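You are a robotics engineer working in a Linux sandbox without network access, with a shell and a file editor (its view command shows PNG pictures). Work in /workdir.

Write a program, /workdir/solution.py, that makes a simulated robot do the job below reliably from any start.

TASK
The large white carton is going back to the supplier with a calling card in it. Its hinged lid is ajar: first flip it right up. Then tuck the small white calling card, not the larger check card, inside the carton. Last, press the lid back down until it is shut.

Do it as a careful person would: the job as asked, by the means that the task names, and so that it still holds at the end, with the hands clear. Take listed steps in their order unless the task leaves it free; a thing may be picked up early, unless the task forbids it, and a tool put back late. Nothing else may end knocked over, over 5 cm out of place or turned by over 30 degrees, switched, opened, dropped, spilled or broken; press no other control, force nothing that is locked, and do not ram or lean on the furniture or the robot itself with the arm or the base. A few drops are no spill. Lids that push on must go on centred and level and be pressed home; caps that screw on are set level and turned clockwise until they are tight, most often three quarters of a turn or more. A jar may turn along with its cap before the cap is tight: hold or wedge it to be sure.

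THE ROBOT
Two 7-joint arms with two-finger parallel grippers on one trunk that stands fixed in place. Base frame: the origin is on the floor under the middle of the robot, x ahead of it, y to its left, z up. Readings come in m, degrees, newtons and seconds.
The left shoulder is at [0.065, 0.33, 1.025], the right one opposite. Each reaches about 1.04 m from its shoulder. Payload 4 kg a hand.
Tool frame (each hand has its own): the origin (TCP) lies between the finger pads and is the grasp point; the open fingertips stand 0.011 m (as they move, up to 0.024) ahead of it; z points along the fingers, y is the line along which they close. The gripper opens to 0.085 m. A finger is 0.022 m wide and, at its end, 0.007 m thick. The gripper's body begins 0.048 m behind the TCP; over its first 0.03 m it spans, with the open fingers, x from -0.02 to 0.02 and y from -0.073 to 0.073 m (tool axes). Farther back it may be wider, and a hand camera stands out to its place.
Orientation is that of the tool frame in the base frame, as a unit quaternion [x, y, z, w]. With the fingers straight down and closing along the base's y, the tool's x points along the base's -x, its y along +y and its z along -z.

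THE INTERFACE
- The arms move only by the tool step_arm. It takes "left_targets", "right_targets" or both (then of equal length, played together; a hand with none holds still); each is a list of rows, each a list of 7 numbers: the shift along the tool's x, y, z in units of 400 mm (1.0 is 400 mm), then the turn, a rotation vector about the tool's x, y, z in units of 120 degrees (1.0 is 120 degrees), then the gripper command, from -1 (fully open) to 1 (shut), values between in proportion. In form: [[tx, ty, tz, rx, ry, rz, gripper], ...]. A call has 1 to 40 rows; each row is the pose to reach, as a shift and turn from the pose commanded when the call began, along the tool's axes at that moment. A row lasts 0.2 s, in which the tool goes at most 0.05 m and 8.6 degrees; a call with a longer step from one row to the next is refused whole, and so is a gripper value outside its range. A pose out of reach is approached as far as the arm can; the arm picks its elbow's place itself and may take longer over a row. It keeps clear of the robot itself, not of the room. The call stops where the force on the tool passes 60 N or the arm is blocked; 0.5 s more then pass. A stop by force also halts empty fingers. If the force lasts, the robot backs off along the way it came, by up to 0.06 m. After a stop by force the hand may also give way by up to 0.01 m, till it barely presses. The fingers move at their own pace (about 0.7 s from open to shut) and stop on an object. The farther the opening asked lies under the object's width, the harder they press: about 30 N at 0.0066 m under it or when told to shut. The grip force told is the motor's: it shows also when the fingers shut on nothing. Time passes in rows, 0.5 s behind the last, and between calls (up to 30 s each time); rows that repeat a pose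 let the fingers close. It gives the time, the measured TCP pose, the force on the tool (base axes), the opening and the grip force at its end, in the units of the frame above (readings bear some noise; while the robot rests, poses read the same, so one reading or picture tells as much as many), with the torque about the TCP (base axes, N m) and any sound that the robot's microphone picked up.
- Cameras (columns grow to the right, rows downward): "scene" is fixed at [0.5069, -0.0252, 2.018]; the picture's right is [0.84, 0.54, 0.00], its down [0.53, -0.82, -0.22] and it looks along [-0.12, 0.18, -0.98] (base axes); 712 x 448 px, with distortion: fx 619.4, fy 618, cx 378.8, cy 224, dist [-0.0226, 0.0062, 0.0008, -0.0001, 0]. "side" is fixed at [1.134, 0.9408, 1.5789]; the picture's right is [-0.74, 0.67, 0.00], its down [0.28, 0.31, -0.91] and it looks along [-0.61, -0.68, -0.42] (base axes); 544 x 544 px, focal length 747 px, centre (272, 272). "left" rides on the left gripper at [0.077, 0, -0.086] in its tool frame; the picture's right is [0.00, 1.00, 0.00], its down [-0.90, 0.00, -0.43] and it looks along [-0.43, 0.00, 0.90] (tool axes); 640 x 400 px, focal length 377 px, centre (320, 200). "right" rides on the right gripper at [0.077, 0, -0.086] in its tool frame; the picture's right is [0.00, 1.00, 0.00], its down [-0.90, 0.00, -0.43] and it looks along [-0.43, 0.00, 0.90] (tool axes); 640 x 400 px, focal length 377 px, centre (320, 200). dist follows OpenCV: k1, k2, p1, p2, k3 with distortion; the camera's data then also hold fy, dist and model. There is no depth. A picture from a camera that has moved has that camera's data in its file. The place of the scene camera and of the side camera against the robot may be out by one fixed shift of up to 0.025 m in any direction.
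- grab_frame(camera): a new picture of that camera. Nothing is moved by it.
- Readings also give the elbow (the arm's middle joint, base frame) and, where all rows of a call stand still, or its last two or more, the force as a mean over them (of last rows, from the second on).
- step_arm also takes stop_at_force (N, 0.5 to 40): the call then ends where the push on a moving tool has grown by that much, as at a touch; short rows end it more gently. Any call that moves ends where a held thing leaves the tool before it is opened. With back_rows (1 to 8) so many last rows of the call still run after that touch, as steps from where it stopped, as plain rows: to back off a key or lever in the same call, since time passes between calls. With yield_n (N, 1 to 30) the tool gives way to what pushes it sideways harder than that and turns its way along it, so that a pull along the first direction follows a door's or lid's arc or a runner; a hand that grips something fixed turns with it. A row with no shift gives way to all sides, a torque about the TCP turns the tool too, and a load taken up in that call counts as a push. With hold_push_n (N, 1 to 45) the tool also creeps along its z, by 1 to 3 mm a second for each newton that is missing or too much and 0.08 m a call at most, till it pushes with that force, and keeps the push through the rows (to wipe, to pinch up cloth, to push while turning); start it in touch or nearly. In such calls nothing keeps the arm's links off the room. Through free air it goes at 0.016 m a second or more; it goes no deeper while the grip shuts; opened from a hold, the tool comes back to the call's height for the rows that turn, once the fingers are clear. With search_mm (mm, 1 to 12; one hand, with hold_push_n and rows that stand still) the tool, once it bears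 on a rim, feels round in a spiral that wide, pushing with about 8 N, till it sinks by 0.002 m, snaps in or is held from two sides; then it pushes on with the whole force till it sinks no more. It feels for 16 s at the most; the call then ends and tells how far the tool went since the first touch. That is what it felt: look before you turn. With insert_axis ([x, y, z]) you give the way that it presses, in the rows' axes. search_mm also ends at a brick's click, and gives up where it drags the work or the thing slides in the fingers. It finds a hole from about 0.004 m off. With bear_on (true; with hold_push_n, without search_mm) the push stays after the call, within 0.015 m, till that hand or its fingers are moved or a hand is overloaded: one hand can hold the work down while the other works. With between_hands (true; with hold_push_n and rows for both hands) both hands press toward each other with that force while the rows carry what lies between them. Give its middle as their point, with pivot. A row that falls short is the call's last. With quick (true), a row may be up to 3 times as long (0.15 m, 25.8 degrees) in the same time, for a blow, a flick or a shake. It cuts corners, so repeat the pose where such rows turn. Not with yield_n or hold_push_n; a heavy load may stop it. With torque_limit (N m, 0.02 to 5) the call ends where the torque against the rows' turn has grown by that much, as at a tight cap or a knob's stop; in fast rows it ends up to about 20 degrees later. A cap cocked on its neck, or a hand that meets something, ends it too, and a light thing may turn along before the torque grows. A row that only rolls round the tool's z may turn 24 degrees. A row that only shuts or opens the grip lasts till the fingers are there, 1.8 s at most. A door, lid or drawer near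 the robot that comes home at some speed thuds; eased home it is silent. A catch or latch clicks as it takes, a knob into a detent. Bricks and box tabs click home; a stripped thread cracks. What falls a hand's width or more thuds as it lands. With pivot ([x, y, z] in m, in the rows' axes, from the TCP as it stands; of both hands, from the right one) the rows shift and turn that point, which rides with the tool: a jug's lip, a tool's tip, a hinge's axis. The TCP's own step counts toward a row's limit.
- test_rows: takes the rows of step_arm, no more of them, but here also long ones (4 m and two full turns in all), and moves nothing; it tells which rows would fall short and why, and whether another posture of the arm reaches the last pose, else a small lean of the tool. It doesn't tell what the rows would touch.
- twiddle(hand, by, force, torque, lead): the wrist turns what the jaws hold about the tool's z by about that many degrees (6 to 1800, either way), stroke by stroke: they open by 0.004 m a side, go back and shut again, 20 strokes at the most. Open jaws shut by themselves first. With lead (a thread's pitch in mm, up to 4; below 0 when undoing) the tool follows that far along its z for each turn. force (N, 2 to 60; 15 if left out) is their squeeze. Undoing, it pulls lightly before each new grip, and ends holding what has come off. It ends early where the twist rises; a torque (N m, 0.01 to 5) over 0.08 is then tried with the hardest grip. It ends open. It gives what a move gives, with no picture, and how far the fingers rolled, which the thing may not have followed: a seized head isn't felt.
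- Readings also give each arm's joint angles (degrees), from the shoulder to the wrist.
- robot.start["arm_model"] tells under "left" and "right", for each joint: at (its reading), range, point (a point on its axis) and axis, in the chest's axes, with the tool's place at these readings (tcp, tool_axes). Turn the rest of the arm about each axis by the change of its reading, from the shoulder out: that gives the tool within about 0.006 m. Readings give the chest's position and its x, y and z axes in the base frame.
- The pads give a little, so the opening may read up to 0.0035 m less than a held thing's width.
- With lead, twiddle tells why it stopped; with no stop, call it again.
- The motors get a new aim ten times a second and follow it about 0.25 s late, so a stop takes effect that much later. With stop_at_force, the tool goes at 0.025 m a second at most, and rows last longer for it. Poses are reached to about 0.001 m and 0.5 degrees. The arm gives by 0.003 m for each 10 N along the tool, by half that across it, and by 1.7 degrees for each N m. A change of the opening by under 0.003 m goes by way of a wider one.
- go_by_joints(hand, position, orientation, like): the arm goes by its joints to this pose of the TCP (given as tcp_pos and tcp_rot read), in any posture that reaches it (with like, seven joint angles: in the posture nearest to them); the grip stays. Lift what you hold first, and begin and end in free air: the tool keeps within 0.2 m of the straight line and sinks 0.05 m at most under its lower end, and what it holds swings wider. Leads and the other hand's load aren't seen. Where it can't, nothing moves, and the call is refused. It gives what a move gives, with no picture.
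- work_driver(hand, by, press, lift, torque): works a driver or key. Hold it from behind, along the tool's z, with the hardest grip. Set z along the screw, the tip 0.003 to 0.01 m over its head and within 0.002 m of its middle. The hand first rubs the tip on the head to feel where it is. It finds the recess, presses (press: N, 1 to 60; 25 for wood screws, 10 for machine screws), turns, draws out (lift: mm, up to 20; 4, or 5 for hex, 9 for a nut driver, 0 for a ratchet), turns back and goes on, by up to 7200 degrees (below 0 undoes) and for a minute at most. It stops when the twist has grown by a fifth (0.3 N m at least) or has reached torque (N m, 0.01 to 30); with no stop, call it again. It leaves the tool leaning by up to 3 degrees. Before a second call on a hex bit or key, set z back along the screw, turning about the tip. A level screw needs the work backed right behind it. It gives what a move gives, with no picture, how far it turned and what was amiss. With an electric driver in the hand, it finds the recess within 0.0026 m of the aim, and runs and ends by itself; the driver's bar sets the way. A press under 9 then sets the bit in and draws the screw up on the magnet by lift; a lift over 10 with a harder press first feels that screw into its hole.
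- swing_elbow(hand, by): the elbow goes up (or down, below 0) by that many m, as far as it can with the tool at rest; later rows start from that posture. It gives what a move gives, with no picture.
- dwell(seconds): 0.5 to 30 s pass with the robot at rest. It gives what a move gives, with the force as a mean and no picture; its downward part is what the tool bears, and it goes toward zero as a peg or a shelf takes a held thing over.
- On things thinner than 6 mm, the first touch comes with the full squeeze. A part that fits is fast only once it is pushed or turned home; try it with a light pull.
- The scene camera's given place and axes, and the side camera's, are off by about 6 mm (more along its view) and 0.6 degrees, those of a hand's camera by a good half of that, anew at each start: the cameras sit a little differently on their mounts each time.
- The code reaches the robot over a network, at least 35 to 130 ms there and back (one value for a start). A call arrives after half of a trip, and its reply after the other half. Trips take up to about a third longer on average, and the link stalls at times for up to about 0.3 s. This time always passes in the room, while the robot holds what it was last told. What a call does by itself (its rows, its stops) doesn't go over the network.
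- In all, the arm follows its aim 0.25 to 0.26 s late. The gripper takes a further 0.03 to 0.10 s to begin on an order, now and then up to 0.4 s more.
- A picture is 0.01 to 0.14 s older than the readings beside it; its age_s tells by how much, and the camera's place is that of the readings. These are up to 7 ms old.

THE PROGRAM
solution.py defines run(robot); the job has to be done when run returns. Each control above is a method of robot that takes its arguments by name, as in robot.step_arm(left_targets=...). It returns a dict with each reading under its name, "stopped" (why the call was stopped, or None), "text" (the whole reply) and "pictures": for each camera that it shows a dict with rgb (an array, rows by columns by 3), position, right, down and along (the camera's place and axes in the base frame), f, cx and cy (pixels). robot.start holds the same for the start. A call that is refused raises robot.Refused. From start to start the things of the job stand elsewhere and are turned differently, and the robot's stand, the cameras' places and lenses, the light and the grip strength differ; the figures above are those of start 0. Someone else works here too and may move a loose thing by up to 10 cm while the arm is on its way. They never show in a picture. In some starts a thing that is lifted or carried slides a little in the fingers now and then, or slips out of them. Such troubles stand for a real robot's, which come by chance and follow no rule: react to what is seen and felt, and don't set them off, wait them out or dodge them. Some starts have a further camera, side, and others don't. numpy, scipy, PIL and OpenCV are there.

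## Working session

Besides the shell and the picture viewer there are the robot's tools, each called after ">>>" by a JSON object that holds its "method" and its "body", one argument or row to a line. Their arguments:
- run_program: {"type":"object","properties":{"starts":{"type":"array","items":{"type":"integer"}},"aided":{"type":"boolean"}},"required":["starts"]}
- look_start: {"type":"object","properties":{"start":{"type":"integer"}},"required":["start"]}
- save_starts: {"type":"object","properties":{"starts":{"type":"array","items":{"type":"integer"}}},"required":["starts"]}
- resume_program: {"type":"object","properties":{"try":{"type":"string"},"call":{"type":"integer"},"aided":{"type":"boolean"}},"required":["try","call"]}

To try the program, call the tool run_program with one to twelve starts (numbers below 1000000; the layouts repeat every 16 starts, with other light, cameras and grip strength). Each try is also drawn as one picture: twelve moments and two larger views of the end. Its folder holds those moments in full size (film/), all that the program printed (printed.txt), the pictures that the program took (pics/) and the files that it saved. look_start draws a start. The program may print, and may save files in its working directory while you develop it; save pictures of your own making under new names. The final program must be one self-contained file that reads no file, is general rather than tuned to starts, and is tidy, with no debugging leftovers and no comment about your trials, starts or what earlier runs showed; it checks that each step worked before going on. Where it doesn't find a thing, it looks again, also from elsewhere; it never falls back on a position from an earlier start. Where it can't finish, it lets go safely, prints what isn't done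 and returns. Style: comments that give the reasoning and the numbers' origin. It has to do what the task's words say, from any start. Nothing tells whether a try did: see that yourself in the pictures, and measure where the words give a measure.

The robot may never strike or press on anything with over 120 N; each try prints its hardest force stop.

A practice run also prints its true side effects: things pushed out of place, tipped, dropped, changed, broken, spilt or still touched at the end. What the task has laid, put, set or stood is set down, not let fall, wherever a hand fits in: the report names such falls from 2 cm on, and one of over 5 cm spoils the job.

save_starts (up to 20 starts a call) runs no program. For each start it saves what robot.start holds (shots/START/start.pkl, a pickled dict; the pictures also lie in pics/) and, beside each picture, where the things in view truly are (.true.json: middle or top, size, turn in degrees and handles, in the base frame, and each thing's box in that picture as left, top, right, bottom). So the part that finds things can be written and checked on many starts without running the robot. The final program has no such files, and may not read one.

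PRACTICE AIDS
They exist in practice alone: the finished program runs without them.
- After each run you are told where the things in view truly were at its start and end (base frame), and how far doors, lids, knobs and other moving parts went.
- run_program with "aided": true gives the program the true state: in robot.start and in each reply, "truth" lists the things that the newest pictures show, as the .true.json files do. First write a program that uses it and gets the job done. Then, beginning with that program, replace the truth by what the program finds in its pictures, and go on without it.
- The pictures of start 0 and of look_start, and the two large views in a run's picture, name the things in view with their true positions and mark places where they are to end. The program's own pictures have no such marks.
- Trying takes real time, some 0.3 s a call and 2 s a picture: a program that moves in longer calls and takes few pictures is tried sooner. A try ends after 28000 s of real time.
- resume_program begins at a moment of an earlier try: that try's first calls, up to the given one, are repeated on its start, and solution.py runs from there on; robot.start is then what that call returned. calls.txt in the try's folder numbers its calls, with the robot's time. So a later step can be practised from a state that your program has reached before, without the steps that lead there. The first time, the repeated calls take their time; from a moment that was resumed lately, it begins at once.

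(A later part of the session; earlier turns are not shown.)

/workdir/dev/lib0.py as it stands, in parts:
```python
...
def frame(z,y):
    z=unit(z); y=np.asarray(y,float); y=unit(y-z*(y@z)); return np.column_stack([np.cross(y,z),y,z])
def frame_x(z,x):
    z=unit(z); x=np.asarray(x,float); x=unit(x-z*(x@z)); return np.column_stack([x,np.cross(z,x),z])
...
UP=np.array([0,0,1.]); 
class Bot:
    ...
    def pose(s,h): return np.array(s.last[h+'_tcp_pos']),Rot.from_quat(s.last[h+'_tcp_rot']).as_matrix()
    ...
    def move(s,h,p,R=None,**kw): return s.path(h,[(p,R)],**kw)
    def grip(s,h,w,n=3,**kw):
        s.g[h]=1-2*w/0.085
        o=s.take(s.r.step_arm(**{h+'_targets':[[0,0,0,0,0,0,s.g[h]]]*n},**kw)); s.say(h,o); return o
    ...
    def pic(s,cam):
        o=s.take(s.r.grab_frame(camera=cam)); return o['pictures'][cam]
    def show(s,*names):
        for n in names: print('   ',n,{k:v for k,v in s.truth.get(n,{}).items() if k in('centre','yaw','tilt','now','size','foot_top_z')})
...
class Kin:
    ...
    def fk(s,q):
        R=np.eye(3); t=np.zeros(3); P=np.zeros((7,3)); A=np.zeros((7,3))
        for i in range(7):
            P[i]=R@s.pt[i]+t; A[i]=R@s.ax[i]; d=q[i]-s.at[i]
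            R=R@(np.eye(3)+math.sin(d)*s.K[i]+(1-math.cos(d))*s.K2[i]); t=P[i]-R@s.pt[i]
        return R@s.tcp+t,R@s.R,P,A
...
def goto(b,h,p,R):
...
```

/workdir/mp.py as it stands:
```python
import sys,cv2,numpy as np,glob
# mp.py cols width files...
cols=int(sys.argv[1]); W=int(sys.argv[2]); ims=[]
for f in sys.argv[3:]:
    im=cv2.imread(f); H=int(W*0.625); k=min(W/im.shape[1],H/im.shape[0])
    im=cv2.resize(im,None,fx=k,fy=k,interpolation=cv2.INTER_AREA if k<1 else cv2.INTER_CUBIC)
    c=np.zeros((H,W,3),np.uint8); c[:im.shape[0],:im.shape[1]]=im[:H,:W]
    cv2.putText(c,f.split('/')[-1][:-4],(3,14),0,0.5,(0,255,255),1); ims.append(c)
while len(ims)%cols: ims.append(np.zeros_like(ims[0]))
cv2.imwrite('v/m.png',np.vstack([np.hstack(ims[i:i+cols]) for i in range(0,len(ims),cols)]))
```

>>> {"method": "run_program", "body": {
  "starts": [7],
  "aided": true
}}

```text
start 7: the program ran to its end; ended at 112 s after 26 calls; force stops 0; side effects: none; picture: runs/006_start7/film.png
truly, at the start (base frame, m): large white carton lid middle [0.515, 0.134, 1.059], turned to 19.1 degrees (shut 0.0, open 150.0); calling card middle [0.596, -0.194, 0.93], turned -112.0 degrees; large white carton middle [0.516, 0.135, 0.985], turned 135.0 degrees
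truly, at the end (base frame, m): large white carton lid middle [0.45, 0.069, 1.07], turned to 146.9 degrees (shut 0.0, open 150.0); calling card middle [0.596, -0.194, 0.93], turned -112.0 degrees; large white carton top [0.516, 0.135, 0.934], turned 135.0 degrees; large white carton middle [0.516, 0.135, 0.985], turned 135.0 degrees; suction cup middle [0.479, 0.161, 0.953], turned 91.0 degrees; suction cup middle [0.516, 0.135, 0.953], turned 91.0 degrees; suction cup middle [0.554, 0.109, 0.953], turned 91.0 degrees; round dummy cheese middle [0.735, 0.169, 0.963], turned -90.0 degrees; tall white dummy cheese middle [0.71, 0.319, 0.959], turned -90.0 degrees; wire rack middle [0.785, 0.099, 0.936], turned -89.0 degrees; ash grey dummy cheese middle [0.72, -0.106, 0.947], turned -90.0 degrees
truly, parts that move: large white carton lid turns from 0 (shut) to 150 (open) degrees: 19.1 at the start, 19.1 to 146.9 on the way, 146.9 at the end
ntre': [0.515, 0.134, 1.061], 'now': 21.4}
    large white carton {'centre': [0.516, 0.135, 0.985], 'size': [0.16, 0.1, 0.111], 'yaw': 135.0, 'tilt': 0, 'foot_top_z': [0.93, 1.041]}
left t 16.1 p [0.4475, 0.191, 1.1216] F [-0.2, -0.1, 0.6] T [0.02, 0.04, 0.01] w 0.0001 17.5 stop  []
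    large white carton lid {'centre': [0.493, 0.112, 1.091], 'now': 70.1}
    large white carton {'centre': [0.516, 0.135, 0.985], 'size': [0.16, 0.1, 0.111], 'yaw': 135.0, 'tilt': 0, 'foot_top_z': [0.93, 1.041]}
left t 18.0 p [0.4667, 0.2115, 1.0941] F [0.2, -0.5, 0.9] T [0.01, 0.01, 0.0] w 0.0001 17.5 stop  []
    large white carton lid {'centre': [0.493, 0.112, 1.091], 'now': 70.1}
    large white carton {'centre': [0.516, 0.135, 0.985], 'size': [0.16, 0.1, 0.111], 'yaw': 135.0, 'tilt': 0, 'foot_top_z': [0.93, 1.041]}
left t 32.0 p [0.4082, 0.1529, 1.1334] F [-0.5, -0.5, -0.5] T [0.01, -0.03, 0.02] w 0.0001 18.5 stop  []
    large white carton lid {'centre': [0.469, 0.088, 1.091], 'now': 108.5}
    large white carton {'centre': [0.516, 0.135, 0.985], 'size': [0.16, 0.1, 0.111], 'yaw': 135.0, 'tilt': 0, 'foot_top_z': [0.93, 1.041]}
left t 33.9 p [0.4382, 0.1817, 1.1297] F [-0.7, -0.7, -0.3] T [0.0, 0.01, 0.0] w 0.0001 18.1 stop  []
    large white carton lid {'centre': [0.469, 0.088, 1.091], 'now': 108.5}
    large white carton {'centre': [0.516, 0.135, 0.985], 'size': [0.16, 0.1, 0.111], 'yaw': 135.0, 'tilt': 0, 'foot_top_z': [0.93, 1.041]}
left t 48.0 p [0.3748, 0.1199, 1.1053] F [-0.2, 0.3, -0.6] T [0.01, 0.02, -0.03] w 0.0001 17.8 stop  []
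    large white carton lid {'centre': [0.45, 0.069, 1.07], 'now': 146.9}
    large white carton {'centre': [0.516, 0.135, 0.985], 'size': [0.16, 0.1, 0.111], 'yaw': 135.0, 'tilt': 0, 'foot_top_z': [0.93, 1.041]}
left t 50.8 p [0.4176, 0.162, 1.1336] F [0.3, 0.8, -0.3] T [-0.02, 0.0, -0.01] w 0.0001 18.3 stop  []
    large white carton lid {'centre': [0.45, 0.069, 1.07], 'now': 146.9}
    large white carton {'centre': [0.516, 0.135, 0.985], 'size': [0.16, 0.1, 0.111], 'yaw': 135.0, 'tilt': 0, 'foot_top_z': [0.93, 1.041]}
    large white carton lid {'centre': [0.45, 0.069, 1.07], 'now': 146.9}
    large white carton {'centre': [0.516, 0.135, 0.985], 'size': [0.16, 0.1, 0.111], 'yaw': 135.0, 'tilt': 0, 'foot_top_z': [0.93, 1.041]}
    large white carton lid {'centre': [0.45, 0.069, 1.07], 'now': 146.9}
    large white carton {'centre': [0.516, 0.135, 0.985], 'size': [0.16, 0.1, 0.111], 'yaw': 135.0, 'tilt': 0, 'foot_top_z': [0.93, 1.041]}
```

```bash
cd /workdir; python3 mp.py 3 640 $(ls runs/006_start7/pics/*left.png | grep -v 000_ ) $(ls runs/006_start7/pics/*side.png | sed -n '3p;7p;10p')
```

```text
(no output)
```

View /workdir/v/m.png

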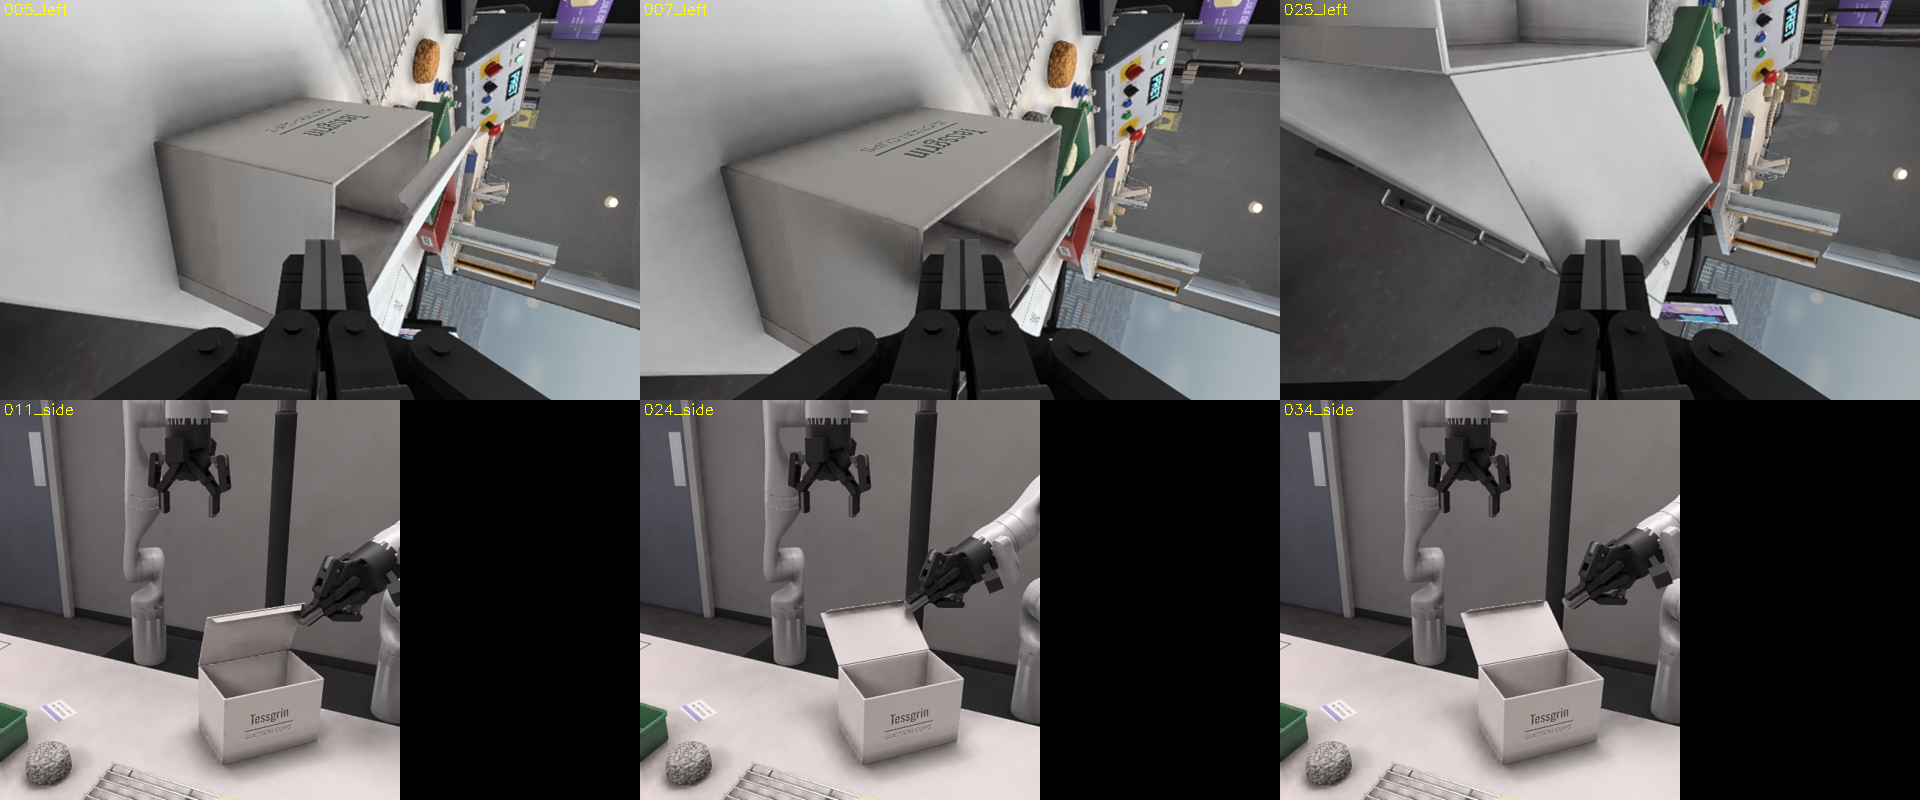

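```bash
cd /workdir; cat >> dev/lib0.py <<'E'
def project(pic,P):
    d=np.asarray(P,float)-pic['position']; z=d@pic['along']; z=np.where(z>1e-3,z,np.nan)
    x=d@pic['right']/z; y=d@pic['down']/z
    if 'dist' in pic:
        k1,k2,p1,p2,k3=pic['dist']; r=x*x+y*y; g=1+r*(k1+r*(k2+r*k3))
        x,y=x*g+2*p1*x*y+p2*(r+2*x*x),y*g+p1*(r+2*y*y)+2*p2*x*y
    return np.stack([pic['cx']+pic['f']*x,pic['cy']+pic.get('fy',pic['f'])*y],-1)
def ortho(pic,x0,x1,y0,y1,z,res):
    X,Y=np.meshgrid(np.arange(x0,x1,res),np.arange(y0,y1,res),indexing='ij')
    uv=np.nan_to_num(project(pic,np.stack([X,Y,np.full_like(X,z)],-1)),nan=-9).astype(np.float32)
    return cv2.remap(pic['rgb'],uv[...,0],uv[...,1],cv2.INTER_LINEAR)
E
cat > t.py <<'E'
exec(open('dev/lib0.py').read())
import json,glob
for s in range(16):
    st=pickle.load(open(f'shots/{s}/start.pkl','rb')); out=[]
    for c in ['left','right','scene']:
        o=ortho(st['pictures'][c],0.3,0.65,-0.4,0.4,0.93,0.001).astype(float).mean(2)
        m=(o>0).all(0); pr=np.median(o[:,m],1) if m.any() else np.median(o,1); g=pr[2:]-pr[:-2]
        pk=[(round(0.301+i*0.001,3),int(g[i])) for i in range(1,len(g)-1) if g[i]>12 and g[i]>=g[i-1] and g[i]>g[i+1]]
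        out.append(pk[:3])
    print(s,out)
E
python3 t.py
```

```text
0 [[(0.389, 62), (0.4, 38), (0.629, 24)], [(0.391, 77), (0.401, 33), (0.403, 22)], [(0.401, 68)]]
1 [[(0.484, 45), (0.502, 30)], [(0.488, 61), (0.505, 33)], [(0.317, 27), (0.515, 103)]]
2 [[(0.433, 59), (0.449, 33), (0.628, 31)], [(0.432, 99), (0.447, 33)], [(0.456, 54), (0.463, 29)]]
3 [[(0.425, 18), (0.431, 60), (0.448, 14)], [(0.433, 16), (0.443, 93), (0.454, 12)], [(0.451, 60)]]
4 [[(0.436, 40), (0.449, 40)], [(0.438, 63), (0.449, 42), (0.452, 17)], [(0.433, 73)]]
5 [[(0.442, 47), (0.454, 16), (0.457, 26)], [(0.437, 41), (0.452, 22), (0.631, 13)], [(0.462, 39)]]
6 [[(0.437, 28), (0.45, 37)], [(0.435, 44), (0.446, 39)], [(0.46, 49)]]
7 [[(0.386, 27), (0.398, 40)], [(0.389, 36), (0.396, 49)], [(0.392, 93)]]
8 [[(0.437, 47), (0.449, 44)], [(0.438, 36), (0.453, 34)], [(0.441, 68), (0.642, 18)]]
9 [[(0.386, 78), (0.398, 14)], [(0.389, 98), (0.398, 12)], [(0.403, 77)]]
10 [[(0.384, 38), (0.398, 27)], [(0.386, 41), (0.394, 26)], [(0.414, 107)]]
11 [[(0.436, 45), (0.45, 44)], [(0.435, 50), (0.446, 43)], [(0.452, 110)]]
12 [[(0.394, 72), (0.401, 30), (0.641, 13)], [(0.391, 68), (0.4, 19), (0.632, 12)], [(0.403, 86), (0.644, 21)]]
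13 [[(0.435, 63), (0.446, 65), (0.449, 17)], [(0.433, 41), (0.446, 28), (0.635, 48)], [(0.453, 72)]]
14 [[(0.377, 59), (0.391, 52), (0.485, 14)], [(0.388, 96), (0.397, 61), (0.642, 22)], [(0.407, 86)]]
15 [[(0.479, 45), (0.497, 28)], [(0.486, 52), (0.502, 40)], [(0.487, 92)]]
```

```bash
cd /workdir; cat > dev/e3.py <<'E'
def run(robot):
    b=Bot(robot); h='right'; edge=0.398
    c=b.truth['calling card']; p=np.array(c['centre']); yaw=np.radians(c['yaw'])
    ax=np.array([np.cos(yaw),np.sin(yaw),0])
    if ax[0]<0: ax=-ax
    R=frame_x(-UP,ax)
    p=p+ax*0.014
    goto(b,h,p+[0,0,0.12],R)
    b.move(h,p+[0,0,0.04],R,w=0.016)
    b.move(h,p+[0,0,0.030],R)
    b.move(h,p+[0,0,0.0],R,stop_at_force=2,step=0.002)
    b.grip(h,0.016,n=4,hold_push_n=5)
    b.pic(h);b.show('calling card')
    z=b.pose(h)[0][2]
    R1=frame_x(-UP,[1,0,0])
    b.move(h,[0.50,-0.14,z],R1,step=0.008,turn=4,hold_push_n=5)
    b.pic(h);b.show('calling card')
    b.move(h,[edge+0.02,-0.12,z],R1,step=0.008,turn=4,hold_push_n=5)
    b.pic(h);b.show('calling card')
    b.move(h,b.pose(h)[0]+[0,0,0.01],step=0.005)
    b.move(h,b.pose(h)[0]+[0,0,0.08],w=0.085)
    b.pic(h);b.show('calling card')
    b.move(h,[0.5,-0.45,1.15])
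    h='left'
    c=b.truth['calling card']; p=np.array(c['centre'])
    R=frame([1,0,0],[0,0,1]); t=np.array([edge-0.004-0.024,p[1],0.9302])
    b.grip(h,0.03)
    goto(b,h,t+[-0.03,0,0.08],R)
    b.move(h,t+[-0.03,0,0.0],R)
    b.move(h,t,R,step=0.01); b.move(h,t,R)
    b.pic(h);b.pic('side');b.show('calling card')
    b.grip(h,0.0)
    b.pic(h);b.show('calling card')
    b.move(h,t+[0,0,0.02],R,step=0.005)
    b.pic(h);b.pic('side');b.show('calling card')
    b.move(h,[0.5,-0.1,1.06],frame_x(-UP,R[:,0]),step=0.02,turn=5)
    b.pic(h);b.pic('side');b.show('calling card');print(b.last['left_joint angles'])
E
cat dev/lib0.py dev/e3.py > solution.py
```

```text
(no output)
```

>>> {"method": "run_program", "body": {
  "starts": [7],
  "aided": true
}}

```text
start 7: the program crashed; ended at 24 s after 16 calls; force stops 0; side effects: none; picture: runs/007_start7/film.png
truly, at the start (base frame, m): large white carton lid middle [0.515, 0.134, 1.059], turned to 19.1 degrees (shut 0.0, open 150.0); calling card middle [0.596, -0.194, 0.93], turned -112.0 degrees; large white carton middle [0.516, 0.135, 0.985], turned 135.0 degrees
truly, at the end (base frame, m): large white carton lid middle [0.515, 0.134, 1.059], turned to 19.1 degrees (shut 0.0, open 150.0); calling card middle [0.604, -0.097, 0.93], turned -110.0 degrees; undersized dummy cheese middle [0.75, -0.481, 0.947], turned -90.0 degrees; reject tray middle [0.75, -0.521, 0.955], turned -90.0 degrees; top right drawer middle [0.579, -0.395, 0.798], slid to 0.0 (shut 0.0, open 0.38); pass tray middle [0.75, -0.281, 0.955], turned -90.0 degrees; large white carton middle [0.516, 0.135, 0.985], turned 135.0 degrees; round dummy cheese middle [0.76, -0.236, 0.954], turned -90.0 degrees
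truly, parts that move: large white carton lid turns from 0 (shut) to 150 (open) degrees: 19.1 at the start, 19.1 to 19.1 on the way, 19.1 at the end; top right drawer slides from 0 (shut) to 380 (open) mm: 0 at the start, 0 to 0 on the way, 0 at the end; second right drawer slides from 0 (shut) to 380 (open) mm: 0 at the start, 0 to 0 on the way, 0 at the end
 0.02] w 0.0159 0.0 stop stopped in row 6 (right hand): the force on the tool changed by as much as was asked; the  []
right t 10.4 p [0.601, -0.1816, 0.9542] F [-1.0, -0.4, 4.4] T [-0.03, 0.05, -0.05] w 0.0159 0.1 stop  []
    calling card {'centre': [0.604, -0.097, 0.93], 'size': [0.06, 0.04, 0.0], 'yaw': -110.0, 'tilt': 0, 'foot_top_z': [0.93, 0.93]}
right t 14.5 p [0.5021, -0.1403, 0.9542] F [2.7, -0.5, 4.2] T [0.05, -0.06, -0.06] w 0.0159 0.1 stop  []
    calling card {'centre': [0.604, -0.097, 0.93], 'size': [0.06, 0.04, 0.0], 'yaw': -110.0, 'tilt': 0, 'foot_top_z': [0.93, 0.93]}
right t 17.4 p [0.4168, -0.1194, 0.9541] F [1.6, -1.6, 4.9] T [-0.01, -0.11, 0.02] w 0.0159 0.1 stop  []
    calling card {'centre': [0.604, -0.097, 0.93], 'size': [0.06, 0.04, 0.0], 'yaw': -110.0, 'tilt': 0, 'foot_top_z': [0.93, 0.93]}
right t 18.7 p [0.4165, -0.1201, 0.9621] F [0.3, 0.2, 0.1] T [0.04, 0.02, 0.01] w 0.0159 0.0 stop  []
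right t 19.9 p [0.4152, -0.12, 1.0422] F [-1.5, -0.4, 0.1] T [-0.01, -0.03, 0.0] w 0.0852 0.1 stop  []
    calling card {'centre': [0.604, -0.097, 0.93], 'size': [0.06, 0.04, 0.0], 'yaw': -110.0, 'tilt': 0, 'foot_top_z': [0.93, 0.93]}
right t 22.3 p [0.5035, -0.4508, 1.1482] F [0.2, 0.1, 0.7] T [-0.01, 0.07, -0.02] w 0.0852 0.0 stop  []
left t 24.1 p [0.2972, 0.2305, 1.2498] F [0.6, -0.5, 0.0] T [0.03, 0.01, -0.02] w 0.03 0.0 stop  []
like [ 99.  49.   7. 111.  84.  86. 112.]
Traceback (most recent call last):
  File "solution.py", line 145, in run
    goto(b,h,t+[-0.03,0,0.08],R)
    ~~~~^^^^^^^^^^^^^^^^^^^^^^^^
  File "solution.py", line 106, in goto
    return b.joints(h,p,R,np.degrees(q))
           ~~~~~~~~^^^^^^^^^^^^^^^^^^^^^
  File "solution.py", line 54, in joints
    o=s.take(s.r.go_by_joints(hand=h,position=[float(x) for x in p],orientation=[float(x) for x in Rot.from_matrix(R).as_quat()],**kw)); s.say(h,o); print('  q',o[h+'_joint angles']); return o
             ~~~~~~~~~~~~~~~~^^^^^^^^^^^^^^^^^^^^^^^^^^^^^^^^^^^^^^^^^^^^^^^^^^^^^^^^^^^^^^^^^^^^^^^^^^^^^^^^^^^^^^^^^^^^^^^^^^^^^^^^^
Refused: it found no way there; nothing moved
```

```bash
cd /workdir; cut -c1-260 runs/007_start7/printed.txt | head -24;  python3 mp.py 4 480 $(ls runs/007_start7/pics/*.png | grep -v 000_ )
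```

```text
like [20. 36. 10. 55. -6. 89. 56.]
right t 5.0 p [0.6013, -0.1817, 1.0497] F [0.4, 0.1, 0.3] T [-0.02, 0.02, -0.01] w 0.0853 0.2 stop  []
  q [19.4, 36.1, 9.3, 55.1, -5.6, 89.4, 56.2]
right t 6.5 p [0.6021, -0.1802, 0.9697] F [0.2, 0.0, 0.4] T [0.01, 0.02, 0.03] w 0.0159 0.1 stop  []
right t 7.3 p [0.6011, -0.1809, 0.9614] F [1.0, -0.7, -0.3] T [0.07, 0.0, 0.01] w 0.0159 0.0 stop  []
right t 9.1 p [0.601, -0.1817, 0.9543] F [0.4, -0.1, 0.8] T [-0.05, -0.04, 0.02] w 0.0159 0.0 stop stopped in row 6 (right hand): the force on the tool changed by as much as was asked; the  []
right t 10.4 p [0.601, -0.1816, 0.9542] F [-1.0, -0.4, 4.4] T [-0.03, 0.05, -0.05] w 0.0159 0.1 stop  []
    calling card {'centre': [0.604, -0.097, 0.93], 'size': [0.06, 0.04, 0.0], 'yaw': -110.0, 'tilt': 0, 'foot_top_z': [0.93, 0.93]}
right t 14.5 p [0.5021, -0.1403, 0.9542] F [2.7, -0.5, 4.2] T [0.05, -0.06, -0.06] w 0.0159 0.1 stop  []
    calling card {'centre': [0.604, -0.097, 0.93], 'size': [0.06, 0.04, 0.0], 'yaw': -110.0, 'tilt': 0, 'foot_top_z': [0.93, 0.93]}
right t 17.4 p [0.4168, -0.1194, 0.9541] F [1.6, -1.6, 4.9] T [-0.01, -0.11, 0.02] w 0.0159 0.1 stop  []
    calling card {'centre': [0.604, -0.097, 0.93], 'size': [0.06, 0.04, 0.0], 'yaw': -110.0, 'tilt': 0, 'foot_top_z': [0.93, 0.93]}
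right t 18.7 p [0.4165, -0.1201, 0.9621] F [0.3, 0.2, 0.1] T [0.04, 0.02, 0.01] w 0.0159 0.0 stop  []
right t 19.9 p [0.4152, -0.12, 1.0422] F [-1.5, -0.4, 0.1] T [-0.01, -0.03, 0.0] w 0.0852 0.1 stop  []
    calling card {'centre': [0.604, -0.097, 0.93], 'size': [0.06, 0.04, 0.0], 'yaw': -110.0, 'tilt': 0, 'foot_top_z': [0.93, 0.93]}
right t 22.3 p [0.5035, -0.4508, 1.1482] F [0.2, 0.1, 0.7] T [-0.01, 0.07, -0.02] w 0.0852 0.0 stop  []
left t 24.1 p [0.2972, 0.2305, 1.2498] F [0.6, -0.5, 0.0] T [0.03, 0.01, -0.02] w 0.03 0.0 stop  []
like [ 99.  49.   7. 111.  84.  86. 112.]
Traceback (most recent call last):
  File "solution.py", line 145, in run
```

View /workdir/v/m.png

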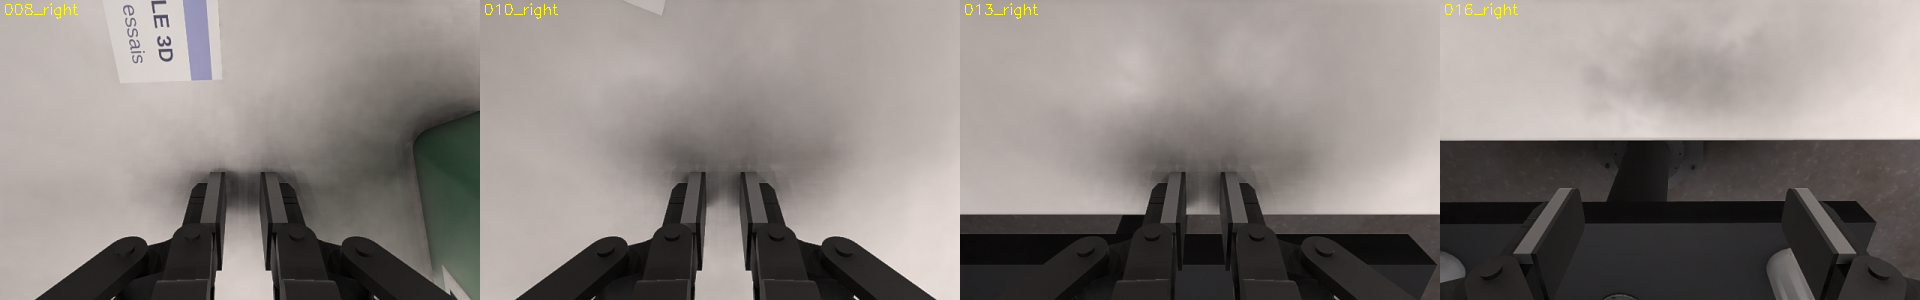

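```bash
cd /workdir; cat > t.py <<'E'
exec(open('dev/lib0.py').read())
ims=[]
for s,cam in [(3,'side'),(14,'side'),(10,'side')]:
    st=pickle.load(open(f'shots/{s}/start.pkl','rb')); p=st['pictures'][cam]; im=cv2.resize(p['rgb'][:,:,::-1],None,fx=1.2,fy=1.2)
    def pt(P,c):
        u=project(p,np.array(P))*1.2
        if np.isfinite(u).all(): cv2.circle(im,(int(u[0]),int(u[1])),2,c,-1)
    for z in np.arange(0.74,1.9,0.1): pt([0,0,z],(0,255,255))
    for h in('left','right'):
        k=Kin(st,h); t,R,P,A=k.fk(k.at)
        for q in P: pt(q,(0,0,255))
        for z in np.arange(-0.3,0.03,0.05):
            for a in (-0.1,-0.05,0,0.05,0.1):
                pt(t+R@([a,0,z] if s==10 else [0,a,z]),(0,255,0))
    ims.append(im)
cv2.imwrite('v/m.png',np.hstack(ims))
st=pickle.load(open(f'shots/0/start.pkl','rb')); p=st['pictures']['scene']
def back(p,u,v,z):
    d=p['along']+p['right']*(u-p['cx'])/p['f']+p['down']*(v-p['cy'])/p['f']; return p['position']+d*(z-p['position'][2])/d[2]
for uv in [(162,201),(178,212),(369,84),(303,115),(113,373),(310,45)]: print(uv,back(p,*uv,0.74))
E
python3 t.py
```

```text
(162, 201) [-0.0623  0.0039  0.74  ]
(178, 212) [-0.0191  0.0031  0.74  ]
(369, 84) [0.1612 0.4688 0.74  ]
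(303, 115) [0.0795 0.3284 0.74  ]
(113, 373) [ 0.0715 -0.334   0.74  ]
(310, 45) [-0.0025  0.476   0.74  ]
```

View /workdir/v/m.png

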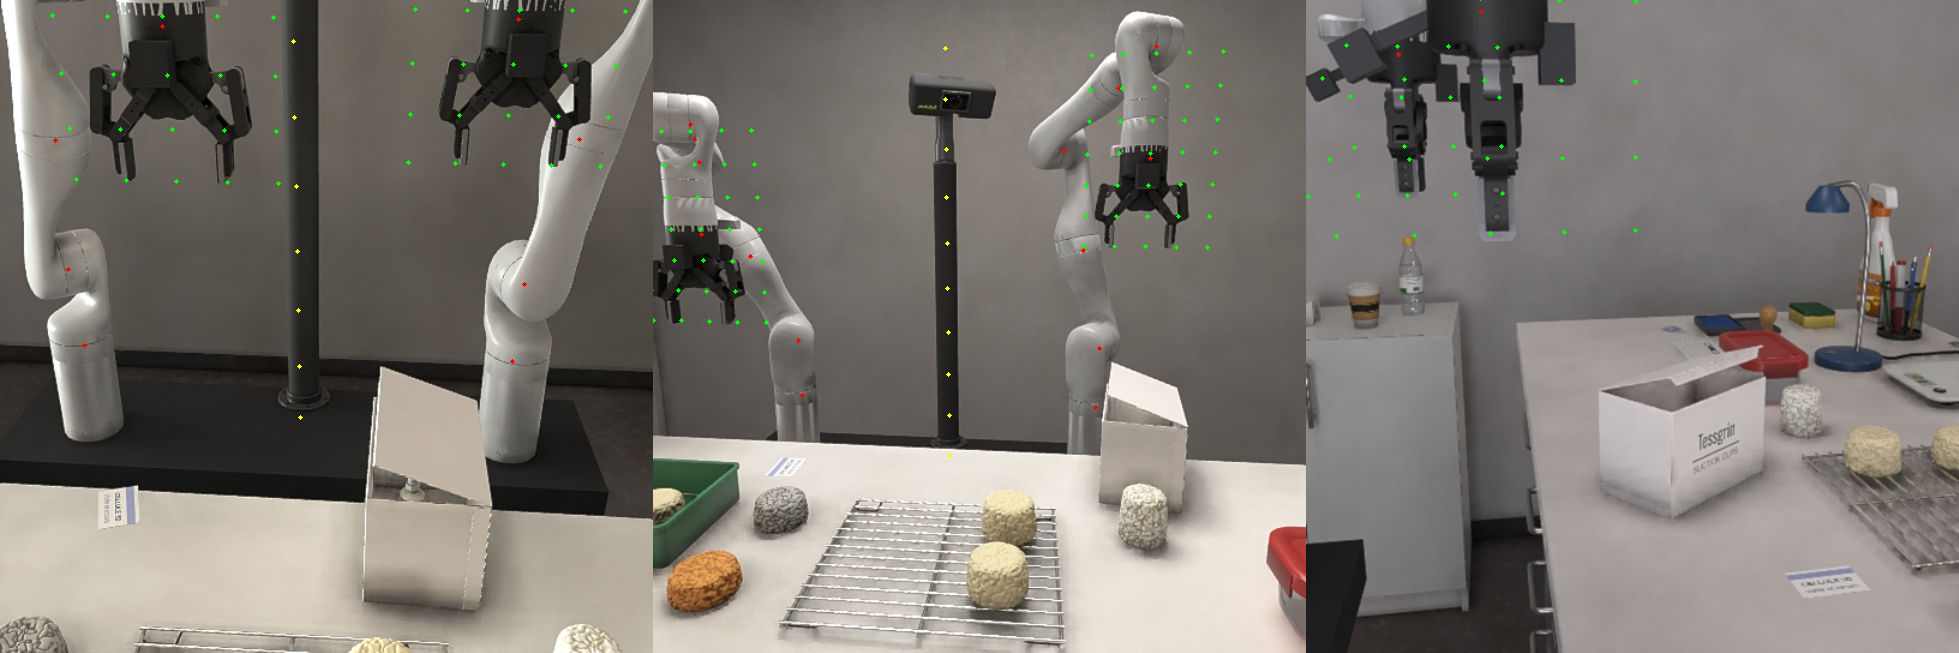

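```bash
cd /workdir; cat > t.py <<'E'
exec(open('dev/lib0.py').read())
import json,glob
for s in (0,7):
  st=pickle.load(open(f'shots/{s}/start.pkl','rb'))
  for h in('left','right'):
    k=Kin(st,h); t,R,P,A=k.fk(np.zeros(7)); print(s,h,t,R.round(2).tolist()); print(np.hstack([P,A]).round(3))
E
python3 t.py | head -17;  python3 t.py | grep -E "left|right"; cat > t.py <<'E'
exec(open('dev/lib0.py').read())
st=pickle.load(open(f'shots/2/start.pkl','rb'))
o=ortho(st['pictures']['scene'],0.3,1.3,-0.9,1.0,0.93,0.002)[::-1,::-1,::-1].copy()
for x in np.arange(0.4,1.3,0.1): cv2.putText(o,'%.1f'%x,(0,int((1.3-x)/0.002)),0,0.4,(0,255,255))
for y in np.arange(-0.8,1.0,0.2): cv2.putText(o,'%.1f'%y,(int((1.0-y)/0.002),490),0,0.4,(0,255,255))
st=pickle.load(open(f'shots/10/start.pkl','rb'))
cv2.imwrite('v/m.png',np.hstack([o,st['pictures']['side']['rgb'][:500,:,::-1]]))
E
python3 t.py
```

```text
0 left [0.0597 0.3287 2.0694] [[-1.0, 0.0, -0.0], [-0.0, -1.0, -0.0], [-0.0, -0.0, 1.0]]
[[ 0.06   0.33   0.896  0.     0.    -1.   ]
 [ 0.06   0.335  1.025 -0.     1.     0.   ]
 [ 0.06   0.342  1.235 -0.    -0.     1.   ]
 [ 0.06   0.335  1.446 -0.     1.    -0.   ]
 [ 0.06   0.329  1.654 -0.    -0.     1.   ]
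 [ 0.06   0.329  1.76  -0.     1.     0.   ]
 [ 0.06   0.329  1.927 -0.    -0.     1.   ]]
0 right [ 0.0598 -0.3287  2.0694] [[-1.0, 0.0, -0.0], [-0.0, -1.0, -0.0], [-0.0, -0.0, 1.0]]
[[ 0.06  -0.33   0.896  0.     0.     1.   ]
 [ 0.06  -0.335  1.025 -0.     1.     0.   ]
 [ 0.06  -0.342  1.235  0.     0.    -1.   ]
 [ 0.06  -0.335  1.446 -0.     1.     0.   ]
 [ 0.06  -0.329  1.654  0.    -0.    -1.   ]
 [ 0.06  -0.329  1.76  -0.     1.     0.   ]
 [ 0.06  -0.329  1.927  0.     0.    -1.   ]]
7 left [0.0601 0.3288 2.0692] [[-1.0, -0.0, -0.0], [0.0, -1.0, 0.0], [-0.0, 0.0, 1.0]]
0 left [0.0597 0.3287 2.0694] [[-1.0, 0.0, -0.0], [-0.0, -1.0, -0.0], [-0.0, -0.0, 1.0]]
0 right [ 0.0598 -0.3287  2.0694] [[-1.0, 0.0, -0.0], [-0.0, -1.0, -0.0], [-0.0, -0.0, 1.0]]
7 left [0.0601 0.3288 2.0692] [[-1.0, -0.0, -0.0], [0.0, -1.0, 0.0], [-0.0, 0.0, 1.0]]
7 right [ 0.0601 -0.3286  2.0693] [[-1.0, 0.0, 0.0], [-0.0, -1.0, -0.0], [0.0, -0.0, 1.0]]
```

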